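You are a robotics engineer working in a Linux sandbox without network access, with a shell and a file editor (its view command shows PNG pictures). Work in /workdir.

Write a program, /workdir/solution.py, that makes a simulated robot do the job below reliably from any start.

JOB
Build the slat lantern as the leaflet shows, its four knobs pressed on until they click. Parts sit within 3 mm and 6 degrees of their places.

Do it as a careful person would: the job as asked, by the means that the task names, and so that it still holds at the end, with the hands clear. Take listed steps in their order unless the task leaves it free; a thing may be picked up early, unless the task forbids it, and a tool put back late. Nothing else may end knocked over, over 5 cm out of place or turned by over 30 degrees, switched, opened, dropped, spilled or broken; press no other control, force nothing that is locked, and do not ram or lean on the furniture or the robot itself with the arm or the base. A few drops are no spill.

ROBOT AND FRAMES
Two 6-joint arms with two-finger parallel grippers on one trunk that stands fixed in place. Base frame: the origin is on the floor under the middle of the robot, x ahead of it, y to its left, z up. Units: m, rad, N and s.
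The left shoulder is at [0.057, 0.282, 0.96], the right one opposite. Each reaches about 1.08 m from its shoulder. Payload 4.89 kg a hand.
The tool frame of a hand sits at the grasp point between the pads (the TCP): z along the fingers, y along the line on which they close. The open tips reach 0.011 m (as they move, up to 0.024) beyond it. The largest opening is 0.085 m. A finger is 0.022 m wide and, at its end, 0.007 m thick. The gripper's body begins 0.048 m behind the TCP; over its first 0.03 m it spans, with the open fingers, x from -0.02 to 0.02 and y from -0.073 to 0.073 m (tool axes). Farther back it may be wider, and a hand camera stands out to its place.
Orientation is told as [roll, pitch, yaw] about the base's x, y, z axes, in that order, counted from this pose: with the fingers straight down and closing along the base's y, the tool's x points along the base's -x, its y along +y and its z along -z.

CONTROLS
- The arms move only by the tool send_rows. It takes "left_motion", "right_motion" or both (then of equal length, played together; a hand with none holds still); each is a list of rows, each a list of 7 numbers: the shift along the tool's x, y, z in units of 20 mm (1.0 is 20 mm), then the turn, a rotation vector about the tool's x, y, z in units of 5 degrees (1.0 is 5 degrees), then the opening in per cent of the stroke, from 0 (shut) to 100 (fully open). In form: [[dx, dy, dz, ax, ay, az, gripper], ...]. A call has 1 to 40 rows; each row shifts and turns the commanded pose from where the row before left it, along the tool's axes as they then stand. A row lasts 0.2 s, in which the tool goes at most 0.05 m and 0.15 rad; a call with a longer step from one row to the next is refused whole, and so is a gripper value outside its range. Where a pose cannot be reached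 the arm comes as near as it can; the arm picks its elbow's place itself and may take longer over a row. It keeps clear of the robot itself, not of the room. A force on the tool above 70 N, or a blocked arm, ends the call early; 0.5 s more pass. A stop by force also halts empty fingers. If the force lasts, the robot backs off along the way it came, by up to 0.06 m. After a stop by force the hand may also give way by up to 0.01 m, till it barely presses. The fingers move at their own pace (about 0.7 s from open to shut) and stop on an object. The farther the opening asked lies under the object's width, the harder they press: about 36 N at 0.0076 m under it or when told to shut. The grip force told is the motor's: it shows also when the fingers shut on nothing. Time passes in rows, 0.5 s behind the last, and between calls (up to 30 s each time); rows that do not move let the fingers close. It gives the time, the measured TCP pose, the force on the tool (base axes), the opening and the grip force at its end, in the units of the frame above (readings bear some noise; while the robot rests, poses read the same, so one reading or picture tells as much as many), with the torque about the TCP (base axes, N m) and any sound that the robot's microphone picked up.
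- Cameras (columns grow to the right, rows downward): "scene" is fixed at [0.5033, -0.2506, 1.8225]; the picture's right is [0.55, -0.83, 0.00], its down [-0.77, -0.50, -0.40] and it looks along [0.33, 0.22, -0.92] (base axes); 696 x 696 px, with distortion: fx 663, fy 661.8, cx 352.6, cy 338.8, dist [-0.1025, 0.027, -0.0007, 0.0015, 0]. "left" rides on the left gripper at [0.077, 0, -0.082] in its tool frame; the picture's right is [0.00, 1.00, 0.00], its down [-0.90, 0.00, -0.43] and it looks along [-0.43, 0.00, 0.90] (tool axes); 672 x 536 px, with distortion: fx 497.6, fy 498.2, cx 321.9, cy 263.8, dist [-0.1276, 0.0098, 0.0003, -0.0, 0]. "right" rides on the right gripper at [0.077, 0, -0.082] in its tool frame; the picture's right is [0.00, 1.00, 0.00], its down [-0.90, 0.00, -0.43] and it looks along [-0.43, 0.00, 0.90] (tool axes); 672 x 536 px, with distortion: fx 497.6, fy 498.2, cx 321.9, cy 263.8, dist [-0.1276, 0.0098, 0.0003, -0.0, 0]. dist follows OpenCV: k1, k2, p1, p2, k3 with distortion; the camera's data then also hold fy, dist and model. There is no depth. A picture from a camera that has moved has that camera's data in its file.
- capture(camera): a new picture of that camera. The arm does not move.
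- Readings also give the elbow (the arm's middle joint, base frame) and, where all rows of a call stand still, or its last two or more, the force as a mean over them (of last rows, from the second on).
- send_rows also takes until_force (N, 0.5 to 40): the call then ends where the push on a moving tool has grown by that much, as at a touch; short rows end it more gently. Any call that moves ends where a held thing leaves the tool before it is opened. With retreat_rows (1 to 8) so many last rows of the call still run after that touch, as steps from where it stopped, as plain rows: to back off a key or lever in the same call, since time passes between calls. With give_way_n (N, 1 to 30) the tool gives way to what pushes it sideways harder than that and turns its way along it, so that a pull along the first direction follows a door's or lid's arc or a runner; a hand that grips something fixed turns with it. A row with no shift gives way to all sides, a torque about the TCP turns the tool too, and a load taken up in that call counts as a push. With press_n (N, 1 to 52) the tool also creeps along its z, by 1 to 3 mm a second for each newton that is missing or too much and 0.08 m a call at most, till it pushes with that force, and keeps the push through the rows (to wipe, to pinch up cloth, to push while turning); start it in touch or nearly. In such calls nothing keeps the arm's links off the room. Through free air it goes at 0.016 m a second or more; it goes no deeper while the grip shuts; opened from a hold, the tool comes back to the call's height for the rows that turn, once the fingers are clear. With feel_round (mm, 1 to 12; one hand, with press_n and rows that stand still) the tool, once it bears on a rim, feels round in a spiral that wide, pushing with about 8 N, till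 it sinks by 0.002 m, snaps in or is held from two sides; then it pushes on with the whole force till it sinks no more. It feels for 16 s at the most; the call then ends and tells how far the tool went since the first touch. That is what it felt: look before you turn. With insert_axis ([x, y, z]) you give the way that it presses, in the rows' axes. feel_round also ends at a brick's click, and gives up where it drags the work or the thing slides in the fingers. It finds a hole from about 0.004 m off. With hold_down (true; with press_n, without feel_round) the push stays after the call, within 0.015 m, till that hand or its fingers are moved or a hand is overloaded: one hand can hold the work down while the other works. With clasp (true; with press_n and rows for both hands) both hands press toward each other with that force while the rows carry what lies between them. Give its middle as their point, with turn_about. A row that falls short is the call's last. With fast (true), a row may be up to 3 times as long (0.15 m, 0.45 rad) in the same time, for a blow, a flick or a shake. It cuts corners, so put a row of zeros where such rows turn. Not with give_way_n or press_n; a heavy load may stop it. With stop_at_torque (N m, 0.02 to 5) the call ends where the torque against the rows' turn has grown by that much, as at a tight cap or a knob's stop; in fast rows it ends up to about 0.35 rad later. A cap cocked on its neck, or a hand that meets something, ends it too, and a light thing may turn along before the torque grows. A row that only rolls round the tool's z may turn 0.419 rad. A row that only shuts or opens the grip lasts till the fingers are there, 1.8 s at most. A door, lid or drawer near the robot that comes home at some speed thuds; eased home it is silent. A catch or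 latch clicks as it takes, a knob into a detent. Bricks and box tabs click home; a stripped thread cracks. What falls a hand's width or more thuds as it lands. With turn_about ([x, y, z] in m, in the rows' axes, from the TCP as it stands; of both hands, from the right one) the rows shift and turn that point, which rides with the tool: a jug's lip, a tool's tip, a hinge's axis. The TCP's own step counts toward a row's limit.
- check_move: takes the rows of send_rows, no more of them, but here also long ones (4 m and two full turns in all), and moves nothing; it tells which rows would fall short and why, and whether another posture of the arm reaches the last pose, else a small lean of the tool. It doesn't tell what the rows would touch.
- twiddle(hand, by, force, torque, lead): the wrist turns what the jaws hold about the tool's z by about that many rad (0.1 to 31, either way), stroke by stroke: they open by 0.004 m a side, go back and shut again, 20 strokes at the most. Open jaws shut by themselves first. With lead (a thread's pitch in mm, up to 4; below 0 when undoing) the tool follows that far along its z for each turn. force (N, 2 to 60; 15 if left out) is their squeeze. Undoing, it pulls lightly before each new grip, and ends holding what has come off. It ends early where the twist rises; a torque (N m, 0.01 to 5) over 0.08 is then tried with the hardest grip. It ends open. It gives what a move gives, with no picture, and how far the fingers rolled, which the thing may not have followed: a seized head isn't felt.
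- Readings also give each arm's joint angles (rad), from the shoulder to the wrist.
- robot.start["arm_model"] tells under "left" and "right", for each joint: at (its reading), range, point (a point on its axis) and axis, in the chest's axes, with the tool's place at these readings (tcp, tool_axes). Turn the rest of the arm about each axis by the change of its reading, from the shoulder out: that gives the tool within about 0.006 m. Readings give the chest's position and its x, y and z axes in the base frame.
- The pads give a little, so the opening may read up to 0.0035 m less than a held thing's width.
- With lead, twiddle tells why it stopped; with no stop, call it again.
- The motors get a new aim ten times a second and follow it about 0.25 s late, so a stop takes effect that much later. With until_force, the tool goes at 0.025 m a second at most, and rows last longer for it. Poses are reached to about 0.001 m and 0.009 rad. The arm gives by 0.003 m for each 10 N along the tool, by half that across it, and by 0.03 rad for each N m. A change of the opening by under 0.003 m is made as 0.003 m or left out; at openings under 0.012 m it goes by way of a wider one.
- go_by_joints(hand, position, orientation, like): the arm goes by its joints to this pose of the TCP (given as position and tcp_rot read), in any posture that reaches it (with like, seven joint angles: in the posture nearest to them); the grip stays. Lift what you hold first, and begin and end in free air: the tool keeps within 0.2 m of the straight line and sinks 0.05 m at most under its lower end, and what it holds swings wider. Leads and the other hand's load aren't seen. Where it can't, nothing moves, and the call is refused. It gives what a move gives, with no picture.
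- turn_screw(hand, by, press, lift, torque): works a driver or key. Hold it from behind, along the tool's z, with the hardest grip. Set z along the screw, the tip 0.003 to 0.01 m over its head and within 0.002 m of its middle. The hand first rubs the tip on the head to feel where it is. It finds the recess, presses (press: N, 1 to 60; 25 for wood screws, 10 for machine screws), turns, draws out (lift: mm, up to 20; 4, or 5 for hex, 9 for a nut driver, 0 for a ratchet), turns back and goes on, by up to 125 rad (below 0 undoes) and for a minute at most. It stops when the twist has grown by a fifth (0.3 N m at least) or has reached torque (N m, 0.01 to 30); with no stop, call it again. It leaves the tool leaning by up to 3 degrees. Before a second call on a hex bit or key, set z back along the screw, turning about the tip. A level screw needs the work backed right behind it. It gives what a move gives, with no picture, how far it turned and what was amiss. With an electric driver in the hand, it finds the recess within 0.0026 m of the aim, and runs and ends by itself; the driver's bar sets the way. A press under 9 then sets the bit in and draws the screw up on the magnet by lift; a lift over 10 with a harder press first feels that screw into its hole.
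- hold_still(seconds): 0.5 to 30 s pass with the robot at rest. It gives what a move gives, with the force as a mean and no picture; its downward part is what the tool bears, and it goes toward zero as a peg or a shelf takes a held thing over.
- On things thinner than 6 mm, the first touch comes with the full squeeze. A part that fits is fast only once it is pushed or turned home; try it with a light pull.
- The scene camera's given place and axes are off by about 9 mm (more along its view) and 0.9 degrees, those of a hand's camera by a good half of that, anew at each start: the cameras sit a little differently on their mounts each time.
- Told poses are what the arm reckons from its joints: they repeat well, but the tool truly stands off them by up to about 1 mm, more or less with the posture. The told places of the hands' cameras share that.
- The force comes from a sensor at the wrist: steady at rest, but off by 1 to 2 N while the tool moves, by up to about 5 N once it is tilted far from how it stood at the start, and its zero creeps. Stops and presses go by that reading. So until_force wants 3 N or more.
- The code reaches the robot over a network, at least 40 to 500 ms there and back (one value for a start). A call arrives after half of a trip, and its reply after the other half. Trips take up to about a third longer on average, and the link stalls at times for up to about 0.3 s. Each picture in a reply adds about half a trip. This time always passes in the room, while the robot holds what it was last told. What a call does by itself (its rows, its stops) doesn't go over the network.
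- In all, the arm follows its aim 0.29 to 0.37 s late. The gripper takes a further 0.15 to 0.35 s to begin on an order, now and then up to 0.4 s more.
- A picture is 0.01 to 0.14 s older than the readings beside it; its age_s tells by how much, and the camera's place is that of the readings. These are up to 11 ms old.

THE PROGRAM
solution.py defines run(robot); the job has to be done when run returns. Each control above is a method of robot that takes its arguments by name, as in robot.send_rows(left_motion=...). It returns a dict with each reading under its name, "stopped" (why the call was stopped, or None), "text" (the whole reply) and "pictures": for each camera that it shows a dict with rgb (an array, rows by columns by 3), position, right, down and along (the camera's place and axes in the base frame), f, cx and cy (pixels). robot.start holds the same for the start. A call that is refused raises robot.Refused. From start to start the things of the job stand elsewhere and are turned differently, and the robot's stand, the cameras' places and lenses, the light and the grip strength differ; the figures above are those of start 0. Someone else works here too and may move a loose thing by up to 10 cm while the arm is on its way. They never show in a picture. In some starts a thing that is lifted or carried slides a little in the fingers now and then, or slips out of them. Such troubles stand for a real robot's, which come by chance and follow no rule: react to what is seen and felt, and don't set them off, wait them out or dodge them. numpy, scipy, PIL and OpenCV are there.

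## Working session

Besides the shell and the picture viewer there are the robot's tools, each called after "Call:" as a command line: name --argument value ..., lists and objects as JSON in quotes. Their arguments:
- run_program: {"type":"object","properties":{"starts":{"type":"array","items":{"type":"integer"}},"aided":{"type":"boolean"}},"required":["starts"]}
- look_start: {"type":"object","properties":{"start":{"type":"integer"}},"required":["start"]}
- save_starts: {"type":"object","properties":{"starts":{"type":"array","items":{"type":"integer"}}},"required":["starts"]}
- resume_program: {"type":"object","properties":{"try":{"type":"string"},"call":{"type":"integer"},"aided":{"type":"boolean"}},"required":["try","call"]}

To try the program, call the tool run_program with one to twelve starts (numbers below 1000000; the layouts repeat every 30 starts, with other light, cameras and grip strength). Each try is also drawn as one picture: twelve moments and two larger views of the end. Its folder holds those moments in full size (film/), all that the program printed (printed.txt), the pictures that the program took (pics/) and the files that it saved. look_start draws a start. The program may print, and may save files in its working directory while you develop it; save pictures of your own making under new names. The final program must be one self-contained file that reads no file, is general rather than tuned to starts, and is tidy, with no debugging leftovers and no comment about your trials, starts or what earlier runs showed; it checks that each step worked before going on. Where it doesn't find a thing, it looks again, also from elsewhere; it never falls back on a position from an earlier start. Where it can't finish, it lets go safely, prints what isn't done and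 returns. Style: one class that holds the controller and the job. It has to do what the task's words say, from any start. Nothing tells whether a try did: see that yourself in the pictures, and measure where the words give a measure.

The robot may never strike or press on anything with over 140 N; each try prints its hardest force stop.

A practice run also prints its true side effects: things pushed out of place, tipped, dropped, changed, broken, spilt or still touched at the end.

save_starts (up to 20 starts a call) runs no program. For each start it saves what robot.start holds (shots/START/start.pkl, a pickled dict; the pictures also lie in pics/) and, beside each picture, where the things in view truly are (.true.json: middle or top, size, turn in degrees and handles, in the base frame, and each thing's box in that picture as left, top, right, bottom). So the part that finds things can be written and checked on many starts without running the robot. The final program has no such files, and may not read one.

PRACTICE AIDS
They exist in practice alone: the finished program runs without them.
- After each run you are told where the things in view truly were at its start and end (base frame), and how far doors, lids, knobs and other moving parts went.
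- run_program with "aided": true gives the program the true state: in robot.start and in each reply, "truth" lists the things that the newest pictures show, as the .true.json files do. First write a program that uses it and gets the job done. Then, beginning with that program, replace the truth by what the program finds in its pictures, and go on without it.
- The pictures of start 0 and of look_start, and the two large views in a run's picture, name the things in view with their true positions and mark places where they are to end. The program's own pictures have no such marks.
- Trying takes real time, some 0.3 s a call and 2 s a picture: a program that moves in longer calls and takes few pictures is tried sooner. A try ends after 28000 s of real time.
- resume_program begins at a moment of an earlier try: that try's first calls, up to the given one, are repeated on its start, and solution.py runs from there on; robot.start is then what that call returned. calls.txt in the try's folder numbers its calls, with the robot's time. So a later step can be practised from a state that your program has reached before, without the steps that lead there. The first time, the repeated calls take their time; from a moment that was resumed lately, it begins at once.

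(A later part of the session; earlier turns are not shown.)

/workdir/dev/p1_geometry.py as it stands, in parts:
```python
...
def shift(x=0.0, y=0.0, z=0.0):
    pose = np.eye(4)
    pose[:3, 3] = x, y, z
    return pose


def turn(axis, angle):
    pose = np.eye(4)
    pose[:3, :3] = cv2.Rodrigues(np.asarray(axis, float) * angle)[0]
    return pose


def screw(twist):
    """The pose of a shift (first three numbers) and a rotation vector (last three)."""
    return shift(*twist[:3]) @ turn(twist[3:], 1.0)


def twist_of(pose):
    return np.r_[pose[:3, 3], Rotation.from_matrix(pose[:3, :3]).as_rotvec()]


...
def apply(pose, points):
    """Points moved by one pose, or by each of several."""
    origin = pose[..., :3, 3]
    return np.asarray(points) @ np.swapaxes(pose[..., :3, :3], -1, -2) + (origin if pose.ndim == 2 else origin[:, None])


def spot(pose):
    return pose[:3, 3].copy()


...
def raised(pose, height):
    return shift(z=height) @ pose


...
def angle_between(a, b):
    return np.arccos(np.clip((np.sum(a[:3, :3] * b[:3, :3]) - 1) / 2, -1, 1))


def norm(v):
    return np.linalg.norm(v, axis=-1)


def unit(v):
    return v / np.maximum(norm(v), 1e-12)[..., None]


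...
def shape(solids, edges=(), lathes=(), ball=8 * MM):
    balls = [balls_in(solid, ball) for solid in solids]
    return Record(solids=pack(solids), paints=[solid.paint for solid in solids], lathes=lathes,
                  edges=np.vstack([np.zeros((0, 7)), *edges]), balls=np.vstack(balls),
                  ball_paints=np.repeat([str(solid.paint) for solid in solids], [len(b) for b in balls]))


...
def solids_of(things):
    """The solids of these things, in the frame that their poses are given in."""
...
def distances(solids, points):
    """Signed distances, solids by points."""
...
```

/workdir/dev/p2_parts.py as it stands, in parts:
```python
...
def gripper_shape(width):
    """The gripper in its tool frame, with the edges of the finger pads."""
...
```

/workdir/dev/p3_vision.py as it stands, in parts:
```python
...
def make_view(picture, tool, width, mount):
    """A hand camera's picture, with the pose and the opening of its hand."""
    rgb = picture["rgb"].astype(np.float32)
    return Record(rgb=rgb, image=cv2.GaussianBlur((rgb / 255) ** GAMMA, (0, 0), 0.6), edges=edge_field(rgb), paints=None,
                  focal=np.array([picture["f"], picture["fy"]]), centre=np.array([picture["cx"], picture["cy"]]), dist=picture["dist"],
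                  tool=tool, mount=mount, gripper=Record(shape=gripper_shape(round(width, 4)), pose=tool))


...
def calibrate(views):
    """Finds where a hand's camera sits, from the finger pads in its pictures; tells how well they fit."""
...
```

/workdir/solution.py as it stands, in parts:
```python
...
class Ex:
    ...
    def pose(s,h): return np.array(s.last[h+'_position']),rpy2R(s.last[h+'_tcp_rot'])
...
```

```bash
cd /workdir/dev && cat p4_search.py; cat t11.py; cat dv.py
```

```text
# ---------------------------------------------------------------- finding things

# Middle and spread of log(red / green), log(blue / green) and log(green), against the table's grey.
PAINTS = {
    "grey": ((0, 0, -0.1), (0.012, 0.012, 0.11)),
    "paper": ((0.005, -0.005, 0.38), (0.02, 0.02, 0.07)),
    "white": ((0.03, -0.045, 0.1), (0.012, 0.012, 0.17)),
    "wax": ((0.04, -0.13, 0.2), (0.02, 0.025, 0.13)),
    "walnut": ((0.32, -0.23, -0.8), (0.05, 0.07, 0.22)),
    "beech": ((0.24, -0.33, -0.2), (0.03, 0.05, 0.17)),
    "brass": ((0.33, -0.85, -0.35), (0.08, 0.17, 0.3)),
    "red": ((0.8, -0.11, -1.0), (0.11, 0.06, 0.35)),
    "yellow": ((0.24, -0.95, -0.3), (0.05, 0.15, 0.3)),
    "teal": ((-0.8, 0.05, -0.45), (0.17, 0.05, 0.35)),
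}


def paints_of(view):
    """For each paint, how much each pixel looks like it (0 to 1)."""
    if view.paints is None:
        tone = np.log(cv2.GaussianBlur(view.rgb, (0, 0), 1.0) + 8)
        tone[..., ::2] -= tone[..., 1:2]
        tone = tone[..., (0, 2, 1)]
        pixels = pixels_of(view, np.array(list(itertools.product(np.arange(0.68, 0.97, 0.01), np.arange(-0.6, 0.6, 0.01), [TABLE_TOP]))))
        for patch in (tone[tuple(pixels[in_picture(view, pixels, 2), ::-1].T.astype(int))], tone[::8, ::8].reshape(-1, 3)):
            patch = patch[(np.abs(patch[:, :2]) < 0.17).all(1) & (patch[:, 2] > 4.5)]
            if len(patch) > 40:
                tone = tone - np.median(patch, 0)
                break
        view.paints = {paint: (1 / (1 + (norm((tone - middle) / spread) / 2.8) ** 8)).astype(np.float32)
                       for paint, (middle, spread) in PAINTS.items()}
    return view.paints


def unexplained(view, known):
    """The pixels that show neither the fingers nor a thing that is known already."""
    paints = paints_of(view)
    free = np.ones(view.rgb.shape[:2], np.float32)
    for thing in [view.gripper, *known]:
        cover = np.zeros(free.shape, np.uint8)
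        for pose, half in zip(thing.shape.solids.pose, thing.shape.solids.half):
            corners = apply(inv(camera_of(view)) @ thing.pose @ pose, np.array(list(itertools.product(*np.outer(half, (-1, 0, 1))))))
            corners = corners[corners[:, 2] > 0.6 * norm(corners)]
            if len(corners) > 2:
                cv2.fillConvexPoly(cover, cv2.convexHull(project(view, corners).astype(np.int32)), 1)
        own = set(thing.shape.paints) - {None}
        if own and "paper" not in own:
            cover *= sum(paints[paint] for paint in own) > 0.2
        free *= 1 - cv2.dilate(cover, np.ones((5, 5), np.uint8))
    return free


def likeness(thing, views, others):
    """The share of a thing's visible bulk that shows its paint, and the share that is visible."""
    points = apply(thing.pose, thing.shape.balls[:, :3])
    hits = seen = 0
    for view in views:
        pixels = pixels_of(view, points)
        ok = in_picture(view, pixels, 2)
        ok[ok] = ~hidden(solids_of([t for t in [view.gripper, *others] if t is not thing]), spot(camera_of(view)), points[ok], MM)
        for paint in set(thing.shape.paints) - {None}:
            mine = ok & (thing.shape.ball_paints == paint)
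            if mine.any():
                hits += sample(paints_of(view)[paint], pixels[None, mine]).sum()
                seen += mine.sum()
    return hits / max(seen, 1), seen / len(points)


def guesses(name, views, known, floor, region):
    """Poses on a level floor at which the colours that are not yet explained suit a kind of thing."""
    form = KINDS[name].shape
    size = norm(np.ptp(form.balls[:, :3], axis=0)) / 2 + form.balls[:, 3].max()
    cell = np.clip(size / 18, 3 * MM, 8 * MM)
    pad = int((size * 2 + 0.03) / cell)
    xs, ys = (np.arange(lo - pad * cell, hi + pad * cell, cell) for lo, hi in zip(*region))
    free = [unexplained(view, known) for view in views]

    @functools.cache
    def evidence(paint, level, inside):
        points = np.dstack([*np.meshgrid(xs, ys, indexing="ij"), np.full((len(xs), len(ys)), floor + level * 2 * cell)])
        total = 0
        for view, mask in zip(views, free):
            pixels, paints = pixels_of(view, points), paints_of(view)
            field = paints[paint] - 0.7 * paints["grey"] if inside else -0.5 * paints[paint]
            total = total + sample(field * mask, pixels) * in_picture(view, pixels, 1)
        return total.astype(np.float32)

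    found = []
    for rest, turns in KINDS[name].rests:
        painted = np.flatnonzero(form.ball_paints != "None")
        painted = np.random.default_rng(0).permutation(painted)[:70]
        points = apply(rest, form.balls[painted, :3])
        ring = np.array(list(itertools.product(*[np.linspace(-size - 0.02, size + 0.02, 31)] * 2, [0])))
        gap = distances(solids_of([Record(shape=form, pose=rest)]), ring + 6 * MM * Z).min(0)
        ring = ring[(gap > 6 * MM) & (gap < 8 * MM + size / 8)]
        ring = ring[::max(1, len(ring) // 30)]
        probes = [(p, str(paint), True, 1 / len(points)) for p, paint in zip(points, form.ball_paints[painted])]
        probes += [(p, form.paints[0], False, 1 / len(ring)) for p in ring]
        yaws = np.linspace(0, 2 * np.pi / turns, max(1, int(2 * np.pi / turns * size / cell / 2)), endpoint=False)
        if name == "leaflet":
            yaws = np.arange(-28, 29, 4) * DEG
        for half in np.array_split(yaws, 2 if turns == 1 else 1):
            scores = np.zeros((len(half), len(xs) - 2 * pad, len(ys) - 2 * pad), np.float32)
            for score, yaw in zip(scores, half):
                for point, paint, inside, weight in probes:
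                    i, j = pad + np.round(apply(turn(Z, yaw), point)[:2] / cell).astype(int)
                    score += np.float32(weight) * evidence(paint, round(point[2] / cell / 2), inside)[i:i + score.shape[0], j:j + score.shape[1]]
            for _ in range(3):
                k, i, j = np.unravel_index(scores.argmax(), scores.shape)
                found.append((scores[k, i, j], shift(xs[i + pad], ys[j + pad], floor) @ turn(Z, half[k]) @ rest))
                near = int(0.6 * size / cell) + 2
                scores[:, max(0, i - near):i + near, max(0, j - near):j + near] = -1
    found.sort(key=lambda entry: -entry[0])
    return [pose for score, pose in found if score > max(0.1, 0.6 * found[0][0])][:12]


def settle(thing, views, others, spread, rough=True):
    """Fits one thing to the views and gives the share of its edges that they bear out."""
    spread = np.array(spread, float)
    if KINDS[thing.name].rests and KINDS[thing.name].rests[0][1] == np.inf and lean(thing.pose) < 10 * DEG:
        spread[5] = 0
    for share in (1, 0.4) if rough else ():
        align(job_for(thing, views, spread * share * (1, 1, 0, 0, 0, 1)), others)
    job, = fit([job_for(thing, views, spread)], others)
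    return job.support if job.seen > 15 else 0


def frame_paper(leaflet, views):
    """Moves the leaflet to where it has paper just within its rim and none just beyond."""
    rim = leaflet.shape.edges[::2]
    outward = rim[:, :3] - rim[:, :3].mean(0)
    outward = unit(outward - (outward * rim[:, 3:6]).sum(1, keepdims=True) * rim[:, 3:6])
    free = [unexplained(view, []) for view in views]
    for scale in (1, 0.3):
        steps = np.linspace(-scale, scale, 15)
        poses = np.array([shift(0.05 * x, 0.07 * y) @ leaflet.pose @ turn(Z, 10 * DEG * a) for x in steps for y in steps for a in steps])
        score = 0
        for view, mask in zip(views, free):
            inner, outer = (pixels_of(view, apply(poses, rim[:, :3] + side * 8 * MM * scale * outward)) for side in (-1, 1))
            seen = in_picture(view, inner, 1) * in_picture(view, outer, 1) * sample(mask, inner) * sample(mask, outer)
            score = score + ((sample(paints_of(view)["paper"], inner) - sample(paints_of(view)["paper"], outer)) * seen).sum(1)
        leaflet.pose = poses[score.argmax()]


def blanks_in(rack):
    """Stand-ins for all that a rack can hold; other things hold nothing."""
    name, places = {"post rack": ("door post", POST_PLACES), "slat rack": ("red slat", SLAT_PLACES)}.get(rack.name, (None, []))
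    return [new_thing(name, rack.pose @ place) for place in places]


def find(name, views, known, region, floor=TABLE_TOP):
    """The best match for a kind of thing that rests on a level floor within a region, or None."""
    best, merit = None, 0
    for pose in guesses(name, views, known, floor, region):
        thing = new_thing(name, pose)
        if name == "leaflet":
            frame_paper(thing, views)
        support = settle(thing, views, known + blanks_in(thing), (10, 10, 0.5, 0, 0, 9), rough=name != "leaflet")
        like, _ = likeness(thing, views, known + blanks_in(thing))
        overlap = -(distances(solids_of(known), apply(thing.pose, thing.shape.balls[:, :3])) - thing.shape.balls[:, 3]).min(initial=1)
        if support > 0.55 and like > 0.4 and overlap < 4 * MM and support * (1 + like) > merit:
            best, merit = thing, support * (1 + like)
    return best


def top_of(table):
    """The region of the table's top on which things may lie."""
    return spot(table.pose)[:2] + (0.01, -0.68), spot(table.pose)[:2] + (0.62, 0.68)


def find_table(views):
    """The table is the grey area; its near edge and its left end place it."""
    xs, ys = np.arange(0.45, 0.95, 0.005), np.arange(-0.4, 0.95, 0.005)
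    points = np.dstack([*np.meshgrid(xs, ys, indexing="ij"), np.full((len(xs), len(ys)), TABLE_TOP)])
    grey = 0
    for view in views:
        pixels, paints = pixels_of(view, points), paints_of(view)
        field = paints["grey"] + paints["paper"] - 0.4
        grey = grey + sample(field * unexplained(view, []), pixels) * in_picture(view, pixels, 1)
    covered = grey[::-1].cumsum(0)[::-1].cumsum(1)
    i, j = np.unravel_index(covered.argmax(), covered.shape)
    table = new_thing("table", shift(xs[i], ys[j] - 0.698, TABLE_TOP))
    return table if settle(table, views, [], (15, 25, 0, 0, 0, 3)) > 0.4 else None


def best_of(options, views, others, spread):
    """Of several readings of one thing, the one that the views bear out best, and its support."""
    supports = [settle(thing, views, others, spread, rough=False) for thing in options]
    return options[int(np.argmax(supports))], max(supports)


def slats_in(rack, views, known):
    blanks = blanks_in(rack)
    slats = []
    for blank in blanks:
        options = [new_thing(f"{paint} slat", blank.pose) for paint in LAYERS]
        likes = [likeness(slat, views, known + [b for b in blanks if b is not blank])[0] for slat in options]
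        if max(likes) > 0.5:
            slats.append(options[int(np.argmax(likes))])
    return slats


def posts_in(rack, views, known):
    blanks = blanks_in(rack)
    posts = []
    for blank in blanks:
        others = known + [b for b in blanks if b is not blank]
        name = "door post" if likeness(blank, views, others)[0] > 0.5 else "corner post"
        options = [new_thing(name, blank.pose @ turn(Z, k * 90 * DEG)) for k in range(4)]
        post, support = best_of(options, views, others, (2, 2, 0.5, 0.5, 0.5, 3))
        if support > 0.5:
            posts.append(post)
    return posts
from dv import *
def scan(V):
    K=[find_table(V)]; log=[]
    for name in ['leaflet','slat rack','base','frame','post rack','dish','candle']+['knob']*5:
        t0=time.time(); t=find(name,V,K[1:],top_of(K[0]))
        if t is None: log.append(name+' NONE'); continue
        K.append(t)
        log.append('%s %.2f/%.2f %.1fs'%(name,fit([job_for(t,V,[0]*6)],K[1:],spans=(1.5,))[0].support,likeness(t,V,K[1:])[0],time.time()-t0))
        if name=='slat rack': K+=slats_in(t,V,K[1:])
        if name=='post rack': K+=posts_in(t,V,K[1:])
    return K,log
def cmp(K,st):
    out=[]
    for t in truth(st):
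        c=[k for k in K if k.name==t.name]
        if not c: out.append(t.name+' MISSING'); continue
        k=min(c,key=lambda k:norm(spot(k.pose)-spot(t.pose))); d=norm(spot(k.pose)-spot(t.pose))*1e3
        per={'base':90,'dish':1e-9,'candle':1e-9}.get(t.name,180 if 'slat' in t.name else 360)
        a=((heading(k.pose)-heading(t.pose))/DEG+per/2)%per-per/2
        if d>2.5 or abs(a)>2: out.append('%s off %.1f mm %.1f deg'%(t.name,d,a))
    return out
if __name__=='__main__':
  ims=[]
  for st in(0,10,24,1,9,14):
    V=survey(f'../runs/006_start{st}/log.pkl'); K,log=scan(V); print(st,ps(K[0].pose),'; '.join(log),cmp(K,st))
    ims+=[draw(V[3],K,1,others=K[1:])]
  mosaic(ims,3,'../tmp/a.png',.75)
import sys,os,glob,pickle,json,time
for f in sorted(glob.glob('/workdir/dev/p[0-9]_*.py')): exec(compile(open(f).read(),f,'exec'))
from util import mosaic,loadpic,onz
np.set_printoptions(precision=2,suppress=True,linewidth=200)
def draw(view,things,s=2,gam=1,others=None):
    im=cv2.resize((255*(view.rgb[:,:,::-1]/255.)**gam).astype(np.uint8),None,fx=s,fy=s,interpolation=cv2.INTER_CUBIC)
    for t in things:
        e=seen_edges(view,t,things if others is None else others)
        if not len(e.points): continue
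        match_edges(e,1.5)
        for q,m,tr in zip(e.pixels,e.offset,e.trust):
            cv2.circle(im,tuple(int(v) for v in np.round(((q+.5)*s-.5)*8)),8,(0,255,0) if abs(m)<1 and tr>0.1 else (0,0,255),-1,cv2.LINE_AA,3)
    return im
def ps(T): return '%s yaw %.1f lean %.1f'%(np.round(spot(T)*1e3,1),heading(T)/DEG,lean(T)/DEG)
def toolpose(r,h):
    T=shift(*r[h+'_position']); T[:3,:3]=Rotation.from_euler('xyz',r[h+'_tcp_rot']).as_matrix()@np.diag([-1.,1,-1]); return T
def truth(st):
    out={}
    for f in glob.glob(f'/workdir/shots/{st%30}/pics/*.true.json'):
        for t in json.load(open(f))['things']:
            n={'lantern base':'base','candle dish':'dish','pillar candle':'candle'}.get(t['name'],t['name'])
            z=.766 if 'post' in n else .746 if 'slat' in n else .74
            out[n,tuple(t['centre'])]=new_thing(n,shift(*t['centre'][:2],z)@turn(Z,t['yaw']*DEG))
    return list(out.values())
def survey(path):
    log=pickle.load(open(path,'rb')); V=[]
    for h in('left','right'):
        m=Record(); vs=[make_view(p,toolpose(r,h),r[h+'_grip_width'],m) for hh,tag,r,p in log if hh==h and tag=='survey']
        m.support=calibrate(vs); V+=vs
    return V
```

```bash
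cd /workdir/dev && cat ex_lib.py; cat ex4.py; cat util.py; ls ../runs
```

```text
import numpy as np, time, pickle, json
from scipy.spatial.transform import Rotation as Rot
R0=np.diag([-1.,1,-1])
def rpy2R(r): return Rot.from_euler('xyz',r).as_matrix()@R0
def Rz(a): return Rot.from_rotvec([0,0,a]).as_matrix()
def Ry(a): return Rot.from_rotvec([0,a,0]).as_matrix()
def Rx(a): return Rot.from_rotvec([a,0,0]).as_matrix()
D=np.pi/180
def tool(yaw=0,tilt=0,roll=0): return Rz(yaw*D)@Ry(-tilt*D)@Rx(roll*D)@R0
CAM=np.array([0.077,0,-0.082])
CAMR=np.array([[0,1,0],[-0.9026,0,-0.4305],[-0.4305,0,0.9026]]).T
class Ex:
    def __init__(s,robot):
        s.r=robot; s.last=robot.start; s.cmd={}; s.g={}
        for h in('left','right'):
            s.sync(h); s.g[h]=min(100,s.last[h+'_grip_width']/0.085*100)
    def pose(s,h): return np.array(s.last[h+'_position']),rpy2R(s.last[h+'_tcp_rot'])
    def sync(s,h): s.cmd[h]=s.pose(h)
    def rows(s,h,wps,g=None,step=0.04,rot=0.14):
        p,R=s.cmd[h]; rows=[]
        if g is not None: s.g[h]=g
        for P,Q in wps:
            P=np.array(P,float); Q=R if Q is None else Q
            rv=Rot.from_matrix(R.T@Q).as_rotvec()
            n=int(max(1,np.ceil(np.linalg.norm(P-p)/step),np.ceil(np.linalg.norm(rv)/rot)))
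            dp=(P-p)/n; dR=Rot.from_rotvec(rv/n).as_matrix()
            for i in range(n):
                rows.append([*map(float,R.T@dp/0.02),*map(float,rv/n/(5*D)),float(s.g[h])]); R=R@dR
            p=P
        s.cmd[h]=(p,R)
        return rows
    def send(s,h,rows,**kw):
        for i in range(0,len(rows),40):
            s.last=s.r.send_rows(**{h+'_motion':rows[i:i+40]},**kw)
            if s.last['stopped']:
                print('STOP',s.last['stopped']); s.sync(h); break
        return s.last
    def go(s,h,*wps,g=None,step=0.04,rot=0.14,still=0,**kw):
        for P,Q in wps:
            d,q7,pan=ik(h,P,s.cmd[h][1] if Q is None else Q)
            if d>0.808 or abs(q7)>2.95: print('UNREACHABLE',h,P,d,q7); return None
        rows=s.rows(h,wps,g,step,rot)+[[0,0,0,0,0,0,float(s.g[h])]]*still
        s.send(h,rows,**kw)
        p,R=s.pose(h)
        print(h,'t',s.last['t'],'at',p,'err mm',np.round((p-s.cmd[h][0])*1e3,1),np.round(Rot.from_matrix(R@s.cmd[h][1].T).as_rotvec()/D,2),'F',s.last[h+'_contact_force'],'T',s.last[h+'_wrist_torque'],'w',s.last[h+'_grip_width'],s.last[h+'_gripper_force'],[l for l in s.last['text'].split('\n') if not l.startswith(('left','right','chest','t:'))])
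        if np.linalg.norm(p-s.cmd[h][0])>0.008: s.sync(h)
        return s.last
    def view(s,X,dist,R,uv=(0,0)):
        d=R@CAMR@np.array([uv[0],uv[1],1.]); d/=np.linalg.norm(d)
        return np.array(X)-dist*d-R@CAM,R
    def grip(s,h,g):
        s.g[h]=g; s.send(h,[[0,0,0,0,0,0,float(g)]]); print('grip',g,'t',s.last['t'],s.last[h+'_grip_width'],s.last[h+'_gripper_force'],'F',s.last[h+'_contact_force'],'T',s.last[h+'_wrist_torque'],s.last[h+'_position'])
    def cap(s,c):
        return s.r.capture(camera=c)['pictures'][c]
def ik(h,p,R):
    m=np.array([1,1 if h=='right' else -1,1.])
    z=R[:,2]*m; x=R[:,0]*m
    rel=np.array(p)*m-0.242*z-np.array([0.06,-0.42,0.96])
    r=np.hypot(*rel[:2]); pan=np.arctan2(rel[1],rel[0])-np.arcsin(0.134/r)
    u=np.array([np.cos(pan),np.sin(pan),0]); n=np.array([-u[1],u[0],0])
    a=np.cross(z,n); a/=np.linalg.norm(a)
    w=rel-0.1*a; d=np.hypot(w@u,w[2])
    q7=np.arctan2(np.cross(-a,x)@z,-a@x)
    return d,q7,pan
import io,contextlib
def run(robot):
    e=Ex(robot); T0=time.time()
    tr=robot.start['truth']
    B=[x for x in tr if x['name']=='lantern base'][0]; Bc=np.array(B['centre'][:2]+[0.768])
    log=[]
    def cap(h,tag):
        p=e.cap(h); log.append((h,tag,{k:v for k,v in e.last.items() if k not in('pictures','truth','text')},p))
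    def look(h,X,dist,R,uv=(0,-0.12)):
        P,R=e.view(X,dist,R,uv)
        if P[2]<0.955 or ik(h,P,R)[0]>0.8: return
        if e.go(h,(P,R),still=2,step=0.048): cap(h,'base')
    with contextlib.redirect_stdout(io.StringIO()) as out:
        e.go('right',([0.6,-0.38,1.15],tool()),still=1)
        for h,s in(('left',-1),('right',1)):
            e.go(h,([0.66,0.45 if s<0 else -0.38,1.15],tool()),still=2); cap(h,'survey')
            e.go(h,([0.66,0.15 if s<0 else -0.12,1.15],tool()),still=2); cap(h,'survey')
            if FULL:
              for yaw,tilt,dist,uv in[(0,0,.30,(0,-.15)),(0,0,.40,(-.3*s,0)),(0,0,.32,(.25*s,-.2)),(0,-15,.29,(0,0)),(20*s,25,.38,(0,-.1)),(90*s,0,.3,(0,-.1)),(-60*s,0,.3,(0,0)),(150*s,-20,.3,(0,-.15))]:
                look(h,Bc,dist,tool(yaw,tilt),uv)
              e.go(h,([0.7,-0.2*s,1.0],tool(75*s)))
            e.go(h,([0.8,0.5 if s<0 else -0.42,0.97],tool()),still=2); cap(h,'finger')
            for g in(60,20) if FULL else (20,):
                e.grip(h,g); cap(h,'finger')
            e.go(h,([0.6,-0.4*s,1.1],tool()),g=100)
    print([l for l in out.getvalue().split('\n') if 'STOP' in l or 'UNR' in l])
    pickle.dump(log,open('log.pkl','wb'))
    print('wall',T0%10000,time.time()-T0,e.last['t'],len(log))
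import numpy as np, cv2, json, pickle, glob, os
def loadpic(path):
    path=path.replace('.png','').replace('.json','')
    d=json.load(open(path+'.json'))
    d={k:(np.array(v,float) if isinstance(v,list) else v) for k,v in d.items()}
    d['rgb']=cv2.imread(path+'.png')[:,:,::-1].copy()
    return d
def Kd(p): return np.array([[p['f'],0,p['cx']],[0,p['fy'],p['cy']],[0,0,1.]]),np.array(p['dist'],float)
def Rc(p): return np.column_stack([p['right'],p['down'],p['along']])
def ray(p,uv):
    K,d=Kd(p); uv=np.array(uv,float).reshape(-1,1,2)
    n=cv2.undistortPointsIter(uv,K,d,None,None,(3,30,1e-9)).reshape(-1,2)
    return np.c_[n,np.ones(len(n))]@Rc(p).T
def onz(p,uv,z):
    r=ray(p,uv); o=np.array(p['position'])
    return o+r*((z-o[2])/r[:,2])[:,None]
def proj(p,X):
    K,d=Kd(p); c=(np.array(X,float).reshape(-1,3)-p['position'])@Rc(p)
    return cv2.projectPoints(c,np.zeros(3),np.zeros(3),K,d)[0].reshape(-1,2)
def mosaic(ims,n,out,scale=1):
    ims=[cv2.imread(i) if isinstance(i,str) else i for i in ims]
    h=max(i.shape[0] for i in ims); w=max(i.shape[1] for i in ims)
    rows=(len(ims)+n-1)//n
    M=np.zeros((rows*h,n*w,3),np.uint8)
    for k,i in enumerate(ims): M[k//n*h:k//n*h+i.shape[0],k%n*w:k%n*w+i.shape[1]]=i
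    if scale!=1: M=cv2.resize(M,None,fx=scale,fy=scale,interpolation=cv2.INTER_AREA if scale<1 else cv2.INTER_CUBIC)
    cv2.imwrite(out,M)
def crop(name,box,s,gam=1,run='004_start0'):
    im=cv2.imread(f'/workdir/runs/{run}/pics/{name}.png')[box[1]:box[3],box[0]:box[2]]
    return cv2.resize((255*(im/255.)**gam).astype(np.uint8),None,fx=s,fy=s,interpolation=cv2.INTER_CUBIC)
003_start0
004_start0
005_start18
005_start2
006_start0
006_start1
006_start10
006_start14
006_start24
006_start9
```

View /workdir/start0/pics/000_scene.png

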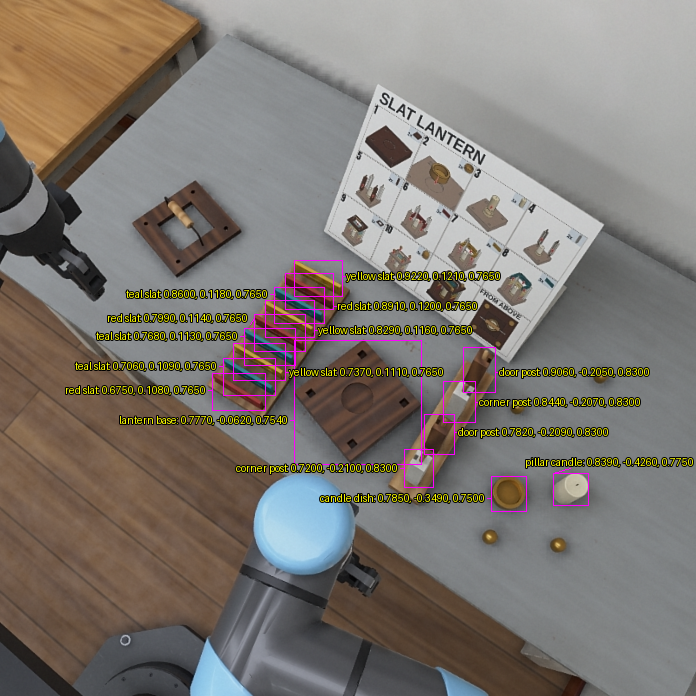

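```bash
cd /workdir && ls runs/004_start0 runs/004_start0/pics | head -80; ls shots/0 shots/0/pics; cat shots/0/pics/000_scene.true.json | head -60; cat runs/004_start0/printed.txt | cut -c1-260 | tail -70
```

```text
runs/004_start0:
calls.txt
film
film.png
pics
printed.txt
solution.py

runs/004_start0/pics:
000_left.json
000_left.png
000_right.json
000_right.png
000_scene.json
000_scene.png
002_left.json
002_left.png
005_left.json
005_left.png
007_left.json
007_left.png
010_left.json
010_left.png
012_left.json
012_left.png
015_left.json
015_left.png
017_left.json
017_left.png
021_right.json
021_right.png
024_right.json
024_right.png
026_right.json
026_right.png
029_right.json
029_right.png
031_right.json
031_right.png
034_right.json
034_right.png
036_right.json
036_right.png
039_right.json
039_right.png
041_right.json
041_right.png
044_right.json
044_right.png
050_right.json
050_right.png
053_left.json
053_left.png
055_left.json
055_left.png
058_left.json
058_left.png
060_left.json
060_left.png
070_right.json
070_right.png
072_right.json
072_right.png
074_right.json
074_right.png
077_right.json
077_right.png
079_left.json
079_left.png
082_left.json
082_left.png
091_left.json
091_left.png
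093_left.json
093_left.png
097_left.json
097_left.png
099_right.json
099_right.png
102_right.json
shots/0:
pics
start.pkl

shots/0/pics:
000_left.json
000_left.png
000_left.true.json
000_right.json
000_right.png
000_right.true.json
000_scene.json
000_scene.png
000_scene.true.json
{"time_s": 0.0, "things": [{"name": "lantern base", "centre": [0.777, -0.062, 0.754], "size": [0.15, 0.15, 0.028], "yaw": -17.0, "tilt": 0, "foot_top_z": [0.74, 0.768], "box": [294, 340, 421, 464]}, {"name": "candle dish", "centre": [0.785, -0.349, 0.75], "size": [0.052, 0.052, 0.02], "yaw": 149.0, "tilt": 0, "foot_top_z": [0.74, 0.76], "box": [491, 476, 526, 511]}, {"name": "pillar candle", "centre": [0.839, -0.426, 0.775], "size": [0.038, 0.038, 0.07], "yaw": -113.0, "tilt": 0, "foot_top_z": [0.74, 0.81], "box": [553, 473, 588, 505]}, {"name": "corner post", "centre": [0.844, -0.207, 0.83], "size": [0.024, 0.024, 0.162], "yaw": -88.0, "tilt": 0, "foot_top_z": [0.749, 0.911], "box": [443, 381, 475, 422]}, {"name": "corner post", "centre": [0.72, -0.21, 0.83], "size": [0.024, 0.024, 0.162], "yaw": 2.0, "tilt": 0, "foot_top_z": [0.749, 0.911], "box": [404, 449, 433, 487]}, {"name": "door post", "centre": [0.906, -0.205, 0.83], "size": [0.024, 0.024, 0.162], "yaw": -88.0, "tilt": 0, "foot_top_z": [0.749, 0.911], "box": [463, 347, 495, 392]}, {"name": "door post", "centre": [0.782, -0.209, 0.83], "size": [0.024, 0.024, 0.162], "yaw": 92.0, "tilt": 0, "foot_top_z": [0.749, 0.911], "box": [424, 414, 454, 454]}, {"name": "red slat", "centre": [0.799, 0.114, 0.765], "size": [0.097, 0.006, 0.039], "yaw": -87.0, "tilt": 0, "foot_top_z": [0.746, 0.785], "box": [254, 314, 305, 351]}, {"name": "red slat", "centre": [0.675, 0.108, 0.765], "size": [0.097, 0.006, 0.039], "yaw": -87.0, "tilt": 0, "foot_top_z":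 [0.746, 0.785], "box": [212, 373, 265, 410]}, {"name": "red slat", "centre": [0.891, 0.12, 0.765], "size": [0.097, 0.006, 0.039], "yaw": -87.0, "tilt": 0, "foot_top_z": [0.746, 0.785], "box": [285, 273, 333, 309]}, {"name": "yellow slat", "centre": [0.737, 0.111, 0.765], "size": [0.097, 0.006, 0.039], "yaw": -87.0, "tilt": 0, "foot_top_z": [0.746, 0.785], "box": [233, 343, 285, 380]}, {"name": "yellow slat", "centre": [0.922, 0.121, 0.765], "size": [0.097, 0.006, 0.039], "yaw": -87.0, "tilt": 0, "foot_top_z": [0.746, 0.785], "box": [294, 260, 342, 296]}, {"name": "yellow slat", "centre": [0.829, 0.116, 0.765], "size": [0.097, 0.006, 0.039], "yaw": -87.0, "tilt": 0, "foot_top_z": [0.746, 0.785], "box": [265, 300, 314, 337]}, {"name": "teal slat", "centre": [0.706, 0.109, 0.765], "size": [0.097, 0.006, 0.039], "yaw": -87.0, "tilt": 0, "foot_top_z": [0.746, 0.785], "box": [223, 358, 275, 395]}, {"name": "teal slat", "centre": [0.86, 0.118, 0.765], "size": [0.097, 0.006, 0.039], "yaw": -87.0, "tilt": 0, "foot_top_z": [0.746, 0.785], "box": [274, 287, 324, 323]}, {"name": "teal slat", "centre": [0.768, 0.113, 0.765], "size": [0.097, 0.006, 0.039], "yaw": -87.0, "tilt": 0, "foot_top_z": [0.746, 0.785], "box": [244, 328, 295, 365]}]}UNREACHABLE left [np.float64(0.9172263322760454), np.float64(0.404), np.float64(1.0948)] 0.8365090214302644 -0.1382715858873129
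left t 4.3 at [0.862  0.4218 0.873 ] err mm [-0.3  0.   0.2] [ 0.12  0.06 -0.05] F [-0.3, 1.3, -0.4] T [-0.16, -0.12, -0.03] w 0.0851 0.1 []
left t 8.7 at [0.8685 0.3461 0.907 ] err mm [-0.3 -0.4  0.7] [ 0.07 -0.06  0.08] F [1.6, 2.6, -0.4] T [-0.3, 0.22, -0.01] w 0.0851 0.1 []
left t 13.1 at [0.8682 0.3536 0.8491] err mm [-0.3 -0.4  0.6] [-0.09  0.09  0.12] F [0.1, 0.1, 0.4] T [-0.01, 0.02, 0.01] w 0.0851 0.1 []
left t 17.1 at [0.742  0.1114 0.8598] err mm [-0.6  0.2  0.7] [ 0.12 -0.11 -0.31] F [-0.3, 0.3, 0.6] T [-0.05, -0.03, 0.0] w 0.0851 0.0 []
left t 20.5 at [0.6581 0.1068 0.8353] err mm [-0.5 -0.3  0.6] [ 0.09  0.01 -0.  ] F [-0.3, 2.3, -0.2] T [-0.25, -0.1, -0.16] w 0.0851 0.1 []
left t 25.6 at [0.7212 0.0741 0.8543] err mm [-0.7  0.1  0.4] [-0.2  -0.01  0.03] F [0.3, 1.2, 0.3] T [-0.18, 0.08, 0.01] w 0.0851 0.1 []
left t 28.9 at [0.719  0.1229 0.8622] err mm [-0.3  0.   1. ] [-0.1  -0.01  0.08] F [-1.1, -1.3, -0.4] T [0.12, -0.18, 0.1] w 0.0851 0.0 []
left t 33.6 at [0.6193 0.35   1.0505] err mm [-0.7  0.   0.5] [-0.11 -0.17 -0.  ] F [0.2, -0.2, 0.0] T [0.06, 0.01, 0.01] w 0.0851 0.0 []
UNREACHABLE right [np.float64(0.8135726690351867), np.float64(-0.062), np.float64(1.0173)] 0.8456298081068983 0.2538689604183206
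right t 37.5 at [ 0.7346 -0.0676  0.8379] err mm [-0.1 -0.1  0.3] [-0.14 -0.08 -0.02] F [0.5, 0.2, -0.2] T [-0.03, 0.07, 0.0] w 0.0851 0.0 []
right t 40.6 at [ 0.8215 -0.0665  0.8472] err mm [-0.1  0.1  0.1] [-0.14 -0.08 -0.02] F [0.1, 0.3, 0.4] T [-0.04, 0.02, -0.01] w 0.0851 0.2 []
right t 44.3 at [ 0.7683 -0.2079  0.9369] err mm [0.5 0.4 0.3] [ 0.   -0.    0.01] F [2.0, 1.7, 0.4] T [-0.22, 0.24, 0.1] w 0.0851 0.2 []
UNREACHABLE right [np.float64(0.8297990471631449), np.float64(-0.20733082049209065), np.float64(0.9365684056360026)] 0.8108415939319306 0.05617268745919359
UNREACHABLE right [np.float64(0.8917990471631448), np.float64(-0.20533082049209064), np.float64(0.9365684056360026)] 0.8696893741134126 0.05226373470705528
right t 49.8 at [ 0.8027 -0.2882  0.9829] err mm [-0.1  0.8  0.3] [-0.2  -0.11 -0.15] F [-1.3, 1.7, 0.3] T [-0.26, -0.14, -0.09] w 0.0851 0.1 []
right t 53.1 at [ 0.7993 -0.1957  0.988 ] err mm [-0.2  0.3  0.5] [0.17 0.01 0.07] F [0.5, -0.3, 0.0] T [0.06, 0.05, 0.0] w 0.0851 0.0 []
right t 58.6 at [ 0.8211 -0.3482  0.8341] err mm [0.1 0.8 0.2] [-0.11  0.14  0.02] F [0.7, 1.0, 0.3] T [-0.14, 0.07, 0.03] w 0.0851 0.0 []
right t 62.1 at [ 0.7547 -0.4296  0.8501] err mm [-0.4  0.4  0.3] [-0.1   0.09  0.06] F [-1.8, -1.6, -0.2] T [0.24, -0.22, 0.13] w 0.0851 0.1 []
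right t 65.0 at [ 0.7163 -0.3616  0.8161] err mm [0.  0.4 0.2] [-0.09 -0.07  0.05] F [-2.8, -2.4, -0.2] T [0.31, -0.32, 0.22] w 0.0851 0.0 []
right t 69.8 at [ 0.7195 -0.2095  0.8737] err mm [-0.5  0.5  0.7] [-0.12  0.11  0.01] F [0.1, -0.3, 0.0] T [0.06, 0.01, 0.02] w 0.0513 0.2 []
grip 0 t 72.3 0.024 35.9 F [0.0, 0.0, 0.0] T [0.04, -0.01, 0.02] [0.7195, -0.2095, 0.8738]
right t 75.4 at [ 0.7194 -0.2096  0.8848] err mm [-0.6  0.4 -0.2] [-0.12  0.11  0.01] F [0.4, 0.0, -0.3] T [0.01, 0.06, -0.02] w 0.024 35.8 []
right t 78.0 at [ 0.7194 -0.2098  0.9105] err mm [-0.6  0.2  0.5] [-0.12  0.11  0.01] F [0.5, -0.1, -1.0] T [0.02, 0.07, -0.01] w 0.024 36.1 []
right t 81.2 at [ 0.6796 -0.0792  1.1004] err mm [-0.4  0.8  0.4] [-0.12  0.11  0.01] F [0.1, 0.0, 0.1] T [0.01, 0.01, -0.01] w 0.024 36.0 []
left t 86.5 at [ 0.6799 -0.0274  1.0535] err mm [-0.1  0.4  0.7] [ 0.08 -0.22  0.05] F [-3.6, -2.1, -2.1] T [-0.22, -0.27, 0.5] w 0.0851 0.1 []
left t 89.8 at [0.6798 0.0618 1.1138] err mm [-0.2  0.2  1. ] [ 0.08 -0.22  0.05] F [-3.4, -2.8, -2.3] T [-0.21, -0.28, 0.48] w 0.0851 0.0 []
right t 94.4 at [ 0.6797 -0.0792  1.0999] err mm [-0.3  0.8 -0.1] [-0.11 -0.   -0.1 ] F [0.0, -0.2, -0.3] T [0.04, -0.02, 0.01] w 0.024 35.8 []
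left t 98.4 at [ 0.6799 -0.0195  1.0201] err mm [-0.1  0.4  1.1] [-0.01 -0.1  -0.08] F [-4.2, -2.3, -4.4] T [-0.73, -0.05, 0.63] w 0.0851 0.0 []
left t 103.2 at [0.6185 0.3504 1.0507] err mm [-1.5  0.4  0.7] [-0.4  -0.4   0.11] F [0.3, -0.2, -0.1] T [0.04, 0.04, 0.01] w 0.0851 0.0 []
right t 107.4 at [ 0.7195 -0.2098  0.9058] err mm [-0.5  0.2  0.8] [-0.28 -0.24  0.12] F [0.4, -0.6, -0.2] T [0.1, 0.06, 0.02] w 0.024 36.0 []
right t 109.9 at [ 0.7198 -0.2101  0.8738] err mm [-0.2 -0.1  3.8] [-0.22 -0.12  0.12] F [0.0, -0.5, 4.0] T [0.02, 0.11, 0.02] w 0.024 35.7 []
grip 60 t 112.0 0.0513 0.0 F [0.4, -0.4, 0.2] T [0.07, 0.04, 0.0] [0.7197, -0.2101, 0.8738]
right t 113.8 at [ 0.7193 -0.2095  0.9713] err mm [-0.7  0.5  1.3] [-0.17 -0.18  0.01] F [0.0, -0.2, -0.2] T [0.03, 0.0, -0.01] w 0.0513 0.1 []
right t 118.5 at [ 0.7269 -0.3617  0.801 ] err mm [-0.1  0.3  1. ] [ 0.11 -0.   -0.1 ] F [0.4, -0.1, 0.1] T [0.02, 0.05, 0.01] w 0.0513 0.1 []
right t 120.7 at [ 0.7264 -0.3618  0.7689] err mm [-0.6  0.2  0.9] [ 0.23 -0.11 -0.1 ] F [-0.5, -0.5, 0.9] T [0.07, -0.01, 0.0] w 0.0513 0.1 []
grip 0 t 123.1 0.022 35.8 F [0.0, -0.2, -0.1] T [0.04, -0.03, -0.01] [0.7265, -0.3618, 0.7691]
right t 128.0 at [ 0.6793 -0.1193  1.0814] err mm [-0.7  0.7  1.4] [-0.01  0.14 -0.08] F [-3.1, 1.7, 0.7] T [-0.27, -0.25, -0.42] w 0.022 35.8 []
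left t 133.7 at [ 0.6799 -0.0453  1.1131] err mm [-0.1  0.6  0.6] [-0.1   0.06  0.05] F [-3.9, -2.0, -3.2] T [-0.49, -0.15, 0.58] w 0.0851 0.0 []
right t 137.4 at [ 0.6795 -0.1192  1.0812] err mm [-0.5  0.8  1.2] [ 0.   -0.11  0.01] F [1.0, -0.2, -0.7] T [0.03, 0.13, 0.01] w 0.022 36.1 []
left t 142.1 at [0.6183 0.3505 1.0505] err mm [-1.7  0.5  0.5] [-0.11 -0.11  0.11] F [0.8, -0.3, -0.2] T [0.06, 0.1, 0.02] w 0.0851 0.1 []
right t 145.9 at [ 0.7264 -0.3623  0.7817] err mm [-0.6 -0.3  1.7] [-0.   -0.17 -0.1 ] F [0.2, -0.1, -0.3] T [0.03, 0.02, 0.01] w 0.022 35.9 []
STOP stopped in row 1 (right hand): the force on the tool changed by as much as was asked; the commanded pose now lies on the row's line, as far along as the tool got
right t 147.8 at [ 0.7265 -0.3621  0.769 ] err mm [0. 0. 0.] [0. 0. 0.] F [0.4, 0.3, 0.0] T [0.0, 0.02, 0.01] w 0.022 35.3 ["stopped in row 1 (right hand): the force on the tool changed by as much as was asked; the commanded pose now lies on the row's line, as
grip 60 t 149.5 0.0508 0.0 F [0.4, 0.0, -0.1] T [0.03, 0.06, 0.01] [0.7265, -0.3621, 0.769]
right t 151.8 at [ 0.7272 -0.3618  1.0007] err mm [0.2 0.2 0.7] [-0.   -0.06 -0.11] F [0.4, -0.2, -0.3] T [0.04, 0.05, -0.01] w 0.0508 0.0 []
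left t 156.2 at [0.6749 0.1084 0.7924] err mm [-0.1  0.4  0.4] [-0.    0.06  0.03] F [0.1, -0.2, 0.6] T [0.04, 0.01, 0.02] w 0.0216 0.1 []
grip 0 t 158.7 0.0059 34.7 F [0.0, -0.1, 0.6] T [0.04, -0.01, 0.01] [0.675, 0.1084, 0.7925]
left t 161.9 at [0.6751 0.1083 0.8108] err mm [0.1 0.3 0.8] [ 0.   -0.    0.03] F [-0.2, 0.0, 0.4] T [0.04, -0.03, 0.0] w 0.0059 34.1 []
left t 166.6 at [0.6793 0.0811 1.0808] err mm [-0.7  1.1  0.8] [ 0.   -0.23  0.11] F [0.3, -0.4, -0.4] T [0.07, 0.03, 0.0] w 0.0059 34.3 []
right t 171.5 at [0.6808 0.0178 1.1036] err mm [ 0.8 -0.1 -0.3] [-0.2  -0.    0.07] F [-2.5, 1.9, 0.8] T [-0.26, -0.17, -0.34] w 0.0508 0.1 []
left t 175.4 at [0.6792 0.0808 1.0808] err mm [-0.8  0.8  0.8] [-0.16 -0.06  0.21] F [-0.2, -0.2, -0.1] T [0.05, -0.02, 0.0] w 0.0059 34.0 []
right t 179.8 at [ 0.6202 -0.3495  1.0506] err mm [0.2 0.5 0.6] [-0.11 -0.11 -0.11] F [0.0, 0.1, -0.3] T [-0.01, -0.02, 0.02] w 0.0508 0.0 []
left t 182.5 at [0.6752 0.1081 0.8106] err mm [0.2 0.1 0.6] [-0.11 -0.01  0.14] F [-0.2, 0.3, 0.0] T [-0.03, -0.03, 0.01] w 0.0059 34.8 []
STOP stopped in row 1 (left hand): the force on the tool changed by as much as was asked; the commanded pose now lies on the row's line, as far along as the tool got
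left t 184.5 at [0.6748 0.1083 0.7979] err mm [0. 0. 0.] [0. 0. 0.] F [0.1, 0.0, 1.2] T [0.03, -0.07, 0.01] w 0.0059 34.8 ["stopped in row 1 (left hand): the force on the tool changed by as much as was asked; the commanded pose now lies on the row's line, as f
grip 25 t 186.1 0.0209 0.0 F [-0.3, 0.0, 0.4] T [0.01, -0.05, 0.01] [0.6747, 0.1083, 0.7979]
left t 188.4 at [0.6753 0.108  1.0001] err mm [0.3 0.  0.1] [0. 0. 0.] F [0.0, 0.1, 0.0] T [0.01, 0.0, 0.0] w 0.0209 0.1 []
```

```bash
cd /workdir/dev && cat > p5_arm.py <<'EOF'


# ---------------------------------------------------------------- reach, clearance and routes

STROKE = 0.085
UPPER_ARM, FOREARM = 0.425, 0.392
WRIST_OFFSET, WRIST_LINK, WRIST_TO_TCP = 0.134, 0.1, 0.242
STRETCH = 0.8           # the most that a plan may ask between the shoulder and the forearm's end
ROLL_LIMIT = 2.8        # of the last joint
ROOMY = 30 * MM         # more clearance than this is of no use
DOWN = np.diag([-1.0, 1, -1, 1])


def pointing(yaw, tilt):
    """A tool that points down, leaning by tilt toward the heading yaw; its camera is on the rear side."""
    return turn(Z, yaw) @ turn(Y, -tilt) @ DOWN


def posture(arm, tools):
    """How an arm stands at each of these tool poses."""
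    along = tools[:, :3, 2]
    wrist = tools[:, :3, 3] - WRIST_TO_TCP * along - arm.shoulder
    pan = np.arctan2(wrist[:, 1], wrist[:, 0]) + arm.side * np.arcsin(np.minimum(WRIST_OFFSET / norm(wrist[:, :2]), 1))
    out = np.c_[np.cos(pan), np.sin(pan), 0 * pan]
    back = unit(np.cross(np.cross(Z, out), along))
    bend = wrist + WRIST_LINK * back
    end = out * (bend * out).sum(1, keepdims=True) + bend * Z
    stretch = norm(end)
    pitch = np.arcsin(end[:, 2] / stretch) + np.arccos(np.clip((UPPER_ARM ** 2 + stretch ** 2 - FOREARM ** 2) / (2 * UPPER_ARM * stretch), -1, 1))
    elbow = UPPER_ARM * (out * np.cos(pitch)[:, None] + Z * np.sin(pitch)[:, None])
    links = [(elbow + share * (end - elbow), 0.05) for share in np.arange(0, 0.9, 0.125)]
    links += [(end, 0.06), ((end + bend) / 2, 0.05), (bend, 0.06), ((bend + wrist) / 2, 0.05), (wrist, 0.06)]
    links += [(wrist + length * along, 0.044) for length in (0.05, 0.085, 0.12)]
    return Record(out=out, back=back, stretch=stretch,
                  roll=np.arctan2((np.cross(back, tools[:, :3, 0]) * along).sum(1), (back * tools[:, :3, 0]).sum(1)),
                  centres=np.stack([centre for centre, _ in links], 1) + arm.shoulder, radii=np.array([r for _, r in links]))


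def within_reach(arm, tools, limit=STRETCH):
    """These poses, each drawn toward the shoulder as far as its reach demands."""
    tools = np.array(tools)
    for _ in range(4):
        state = posture(arm, tools)
        tools[:, :3, 3] -= np.maximum(state.stretch - limit, 0)[:, None] * state.out
    return tools


def carried_balls(pose, form):
    return np.c_[apply(pose, form.balls[:, :3]), form.balls[:, 3]]


def hand_balls(arm, width, load=None, grip=None):
    """Balls that fill a hand, its camera and what it holds, in the tool frame."""
    balls = [gripper_shape(round(width, 3)).balls, carried_balls(CAMERA_MOUNT, CAMERA), carried_balls(arm.mount.pose, CAMERA)]
    return np.vstack(balls + ([carried_balls(inv(grip), load.shape)] if load else []))


def gap(solids, centres, radii):
    """The least distance between balls and solids, up to ROOMY."""
    if not len(solids.half):
        return ROOMY
    lo, hi = (centres - radii[:, None]).min(0), (centres + radii[:, None]).max(0)
    size = (np.abs(solids.pose[:, :3, :3]) @ solids.half[:, :, None])[:, :, 0] + ROOMY
    near = ((solids.pose[:, :3, 3] + size > lo) & (solids.pose[:, :3, 3] - size < hi)).all(1)
    nearby = Record(pose=solids.pose[near], half=solids.half[near], round=solids.round[near])
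    return (distances(nearby, centres) - radii).min(initial=ROOMY)


def clearance(arm, tools, balls, solids):
    """For each tool pose, the gap between the arm with its hand and the solids."""
    tools = np.array(tools)
    state = posture(arm, tools)
    links = (distances(solids, state.centres.reshape(-1, 3)).reshape(-1, *state.centres.shape[:2]) - state.radii).min((0, 2), initial=ROOMY)
    return np.minimum(links, [gap(solids, centres, balls[:, 3]) for centres in apply(tools, balls[:, :3])])


def between(start, goal, share):
    return start @ screw(share * twist_of(inv(start) @ goal))


def sweep(arm, start, goal):
    """Poses along the line between two, turning the way that the last joint allows."""
    rolls = posture(arm, np.array([start, goal])).roll
    count = 2 + int(max(norm(spot(goal) - spot(start)) / 0.012, max(np.ptp(rolls), angle_between(start, goal)) / 0.08))
    tools = np.linspace(start, goal, count)
    along = tools[:, :3, 2] = unit(tools[:, :3, 2])
    back, roll = posture(arm, tools).back, np.linspace(*rolls, count)[:, None]
    tools[:, :3, 0] = back * np.cos(roll) + np.cross(along, back) * np.sin(roll)
    tools[:, :3, 1] = np.cross(along, tools[:, :3, 0])
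    return tools


def paced(tools, gaps):
    """One pose for each row along a leg of a route: slow at its ends and where it is tight."""
    lengths = norm(np.diff(tools[:, :3, 3], axis=0))
    angles = np.array([angle_between(a, b) for a, b in zip(tools, tools[1:])])
    swept = lengths + 0.12 * angles
    to_end = np.minimum(swept.cumsum(), swept[::-1].cumsum()[::-1])
    step = np.minimum(0.01 + 1.5 * np.maximum(np.minimum(gaps[1:], gaps[:-1]), 0), 0.006 + 0.7 * to_end)
    times = np.r_[0, np.max([swept / step, lengths / 0.045, angles / 0.135], 0).cumsum()]
    places = np.interp(np.linspace(0, times[-1], int(np.ceil(times[-1])) + 1)[1:], times, np.arange(len(tools)))
    return [between(tools[int(p)], tools[min(int(p) + 1, len(tools) - 1)], p % 1) for p in places]


def route(arm, start, goal, balls, solids):
    """Row poses of a short, roomy way from start to goal, or None."""
    limit = max(STRETCH, *posture(arm, np.array([start, goal])).stretch)
    least = min(6 * MM, clearance(arm, [start, goal], balls, solids).min() - MM)
    best, lowest = None, np.inf
    for height in (None, *(max(start[2, 3], goal[2, 3]) + np.array([0, 0.025, 0.05, 0.08, 0.12, 0.17, 0.23]))):
        tops = [] if height is None else within_reach(arm, [raised(end, height - end[2, 3]) for end in (start, goal)], limit)
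        corners = [start, *tops, goal]
        legs = [within_reach(arm, sweep(arm, a, b), limit) for a, b in zip(corners, corners[1:]) if not np.allclose(a, b)]
        cost = 0.012 * sum(len(leg) for leg in legs)
        if cost >= lowest:
            break
        gaps = [clearance(arm, leg, balls, solids) for leg in legs]
        cost += sum((0.4 * (1 - g / ROOMY) ** 3).sum() for g in gaps)
        if cost < lowest and all(g.min() > least for g in gaps):
            best, lowest = [pose for leg, g in zip(legs, gaps) for pose in paced(leg, g)], cost
    return best
EOF
cat > sv.py <<'EOF'
import pickle, time
def run(robot):
    arms=[Record(name=n,side=s,shoulder=np.array([0.06,0.42*s,0.96]),mount=Record(pose=CAMERA_MOUNT)) for n,s in(('left',1),('right',-1))]
    S=Record(last=robot.start); log=[]
    def tool(a):
        T=shift(*S.last[a.name+'_position']); T[:3,:3]=Rotation.from_euler('xyz',S.last[a.name+'_tcp_rot']).as_matrix(); return T@DOWN
    def go(a,goal):
        P=route(a,tool(a),goal,hand_balls(a,0.085),solids_of([]))
        P=[tool(a)]+P+[P[-1]]*2
        rows=[[*map(float,twist_of(inv(p)@q)/np.repeat([0.02,5*DEG],3)),100.] for p,q in zip(P,P[1:])]
        S.last=robot.send_rows(**{a.name+'_motion':rows})
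        if S.last['stopped']: print(S.last['stopped'])
    def cap(a,tag):
        p=robot.capture(camera=a.name)['pictures'][a.name]
        log.append((a.name,tag,{k:v for k,v in S.last.items() if k not in('pictures','truth','text')},p))
    L,R=arms
    go(R,shift(0.66,-0.38,1.15)@DOWN); cap(R,'survey')
    go(L,shift(0.66,0.45,1.15)@DOWN); cap(L,'survey')
    go(L,shift(0.66,0.15,1.15)@DOWN); cap(L,'survey')
    go(L,shift(0.55,0.36,1.12)@DOWN)
    go(R,shift(0.66,-0.12,1.15)@DOWN); cap(R,'survey')
    pickle.dump(log,open('log.pkl','wb'))
    t0=time.time(); c0=time.process_time(); V=[]
    for a in arms:
        vs=[]
        for h,tag,r,p in log:
            if h==a.name: S.last=r; vs.append(make_view(p,tool(a),r[h+'_grip_width'],a.mount))
        calibrate(vs); V+=vs
    import os
    print(S.last['t'],time.time()-t0,time.process_time()-c0,os.cpu_count(),os.uname()[1])
EOF
cat p[1-5]_*.py sv.py > ../solution.py; hostname; python -c "
exec(open('../solution.py').read())
a=Record(name='left',side=1,shoulder=np.array([0.06,0.42,0.96]),mount=Record(pose=CAMERA_MOUNT))
T=shift(0.6208,0.272,1.0948)@DOWN
s=posture(a,T[None]); print(s.centres[0,0],s.stretch,s.roll)
P=route(a,T,shift(0.66,0.45,1.15)@pointing(1,0.3),hand_balls(a,0.085),solids_of([])); print(len(P)); print([round(norm(spot(p)-spot(q)),3) for p,q in zip(P,P[1:])])
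"
```

```text
[0.13450112 0.41814564 1.37841504] [0.59796411] [-0.02488519]
9
[np.float64(0.022), np.float64(0.025), np.float64(0.025), np.float64(0.025), np.float64(0.024), np.float64(0.024), np.float64(0.022), np.float64(0.012)]bash: hostname: command not found
```

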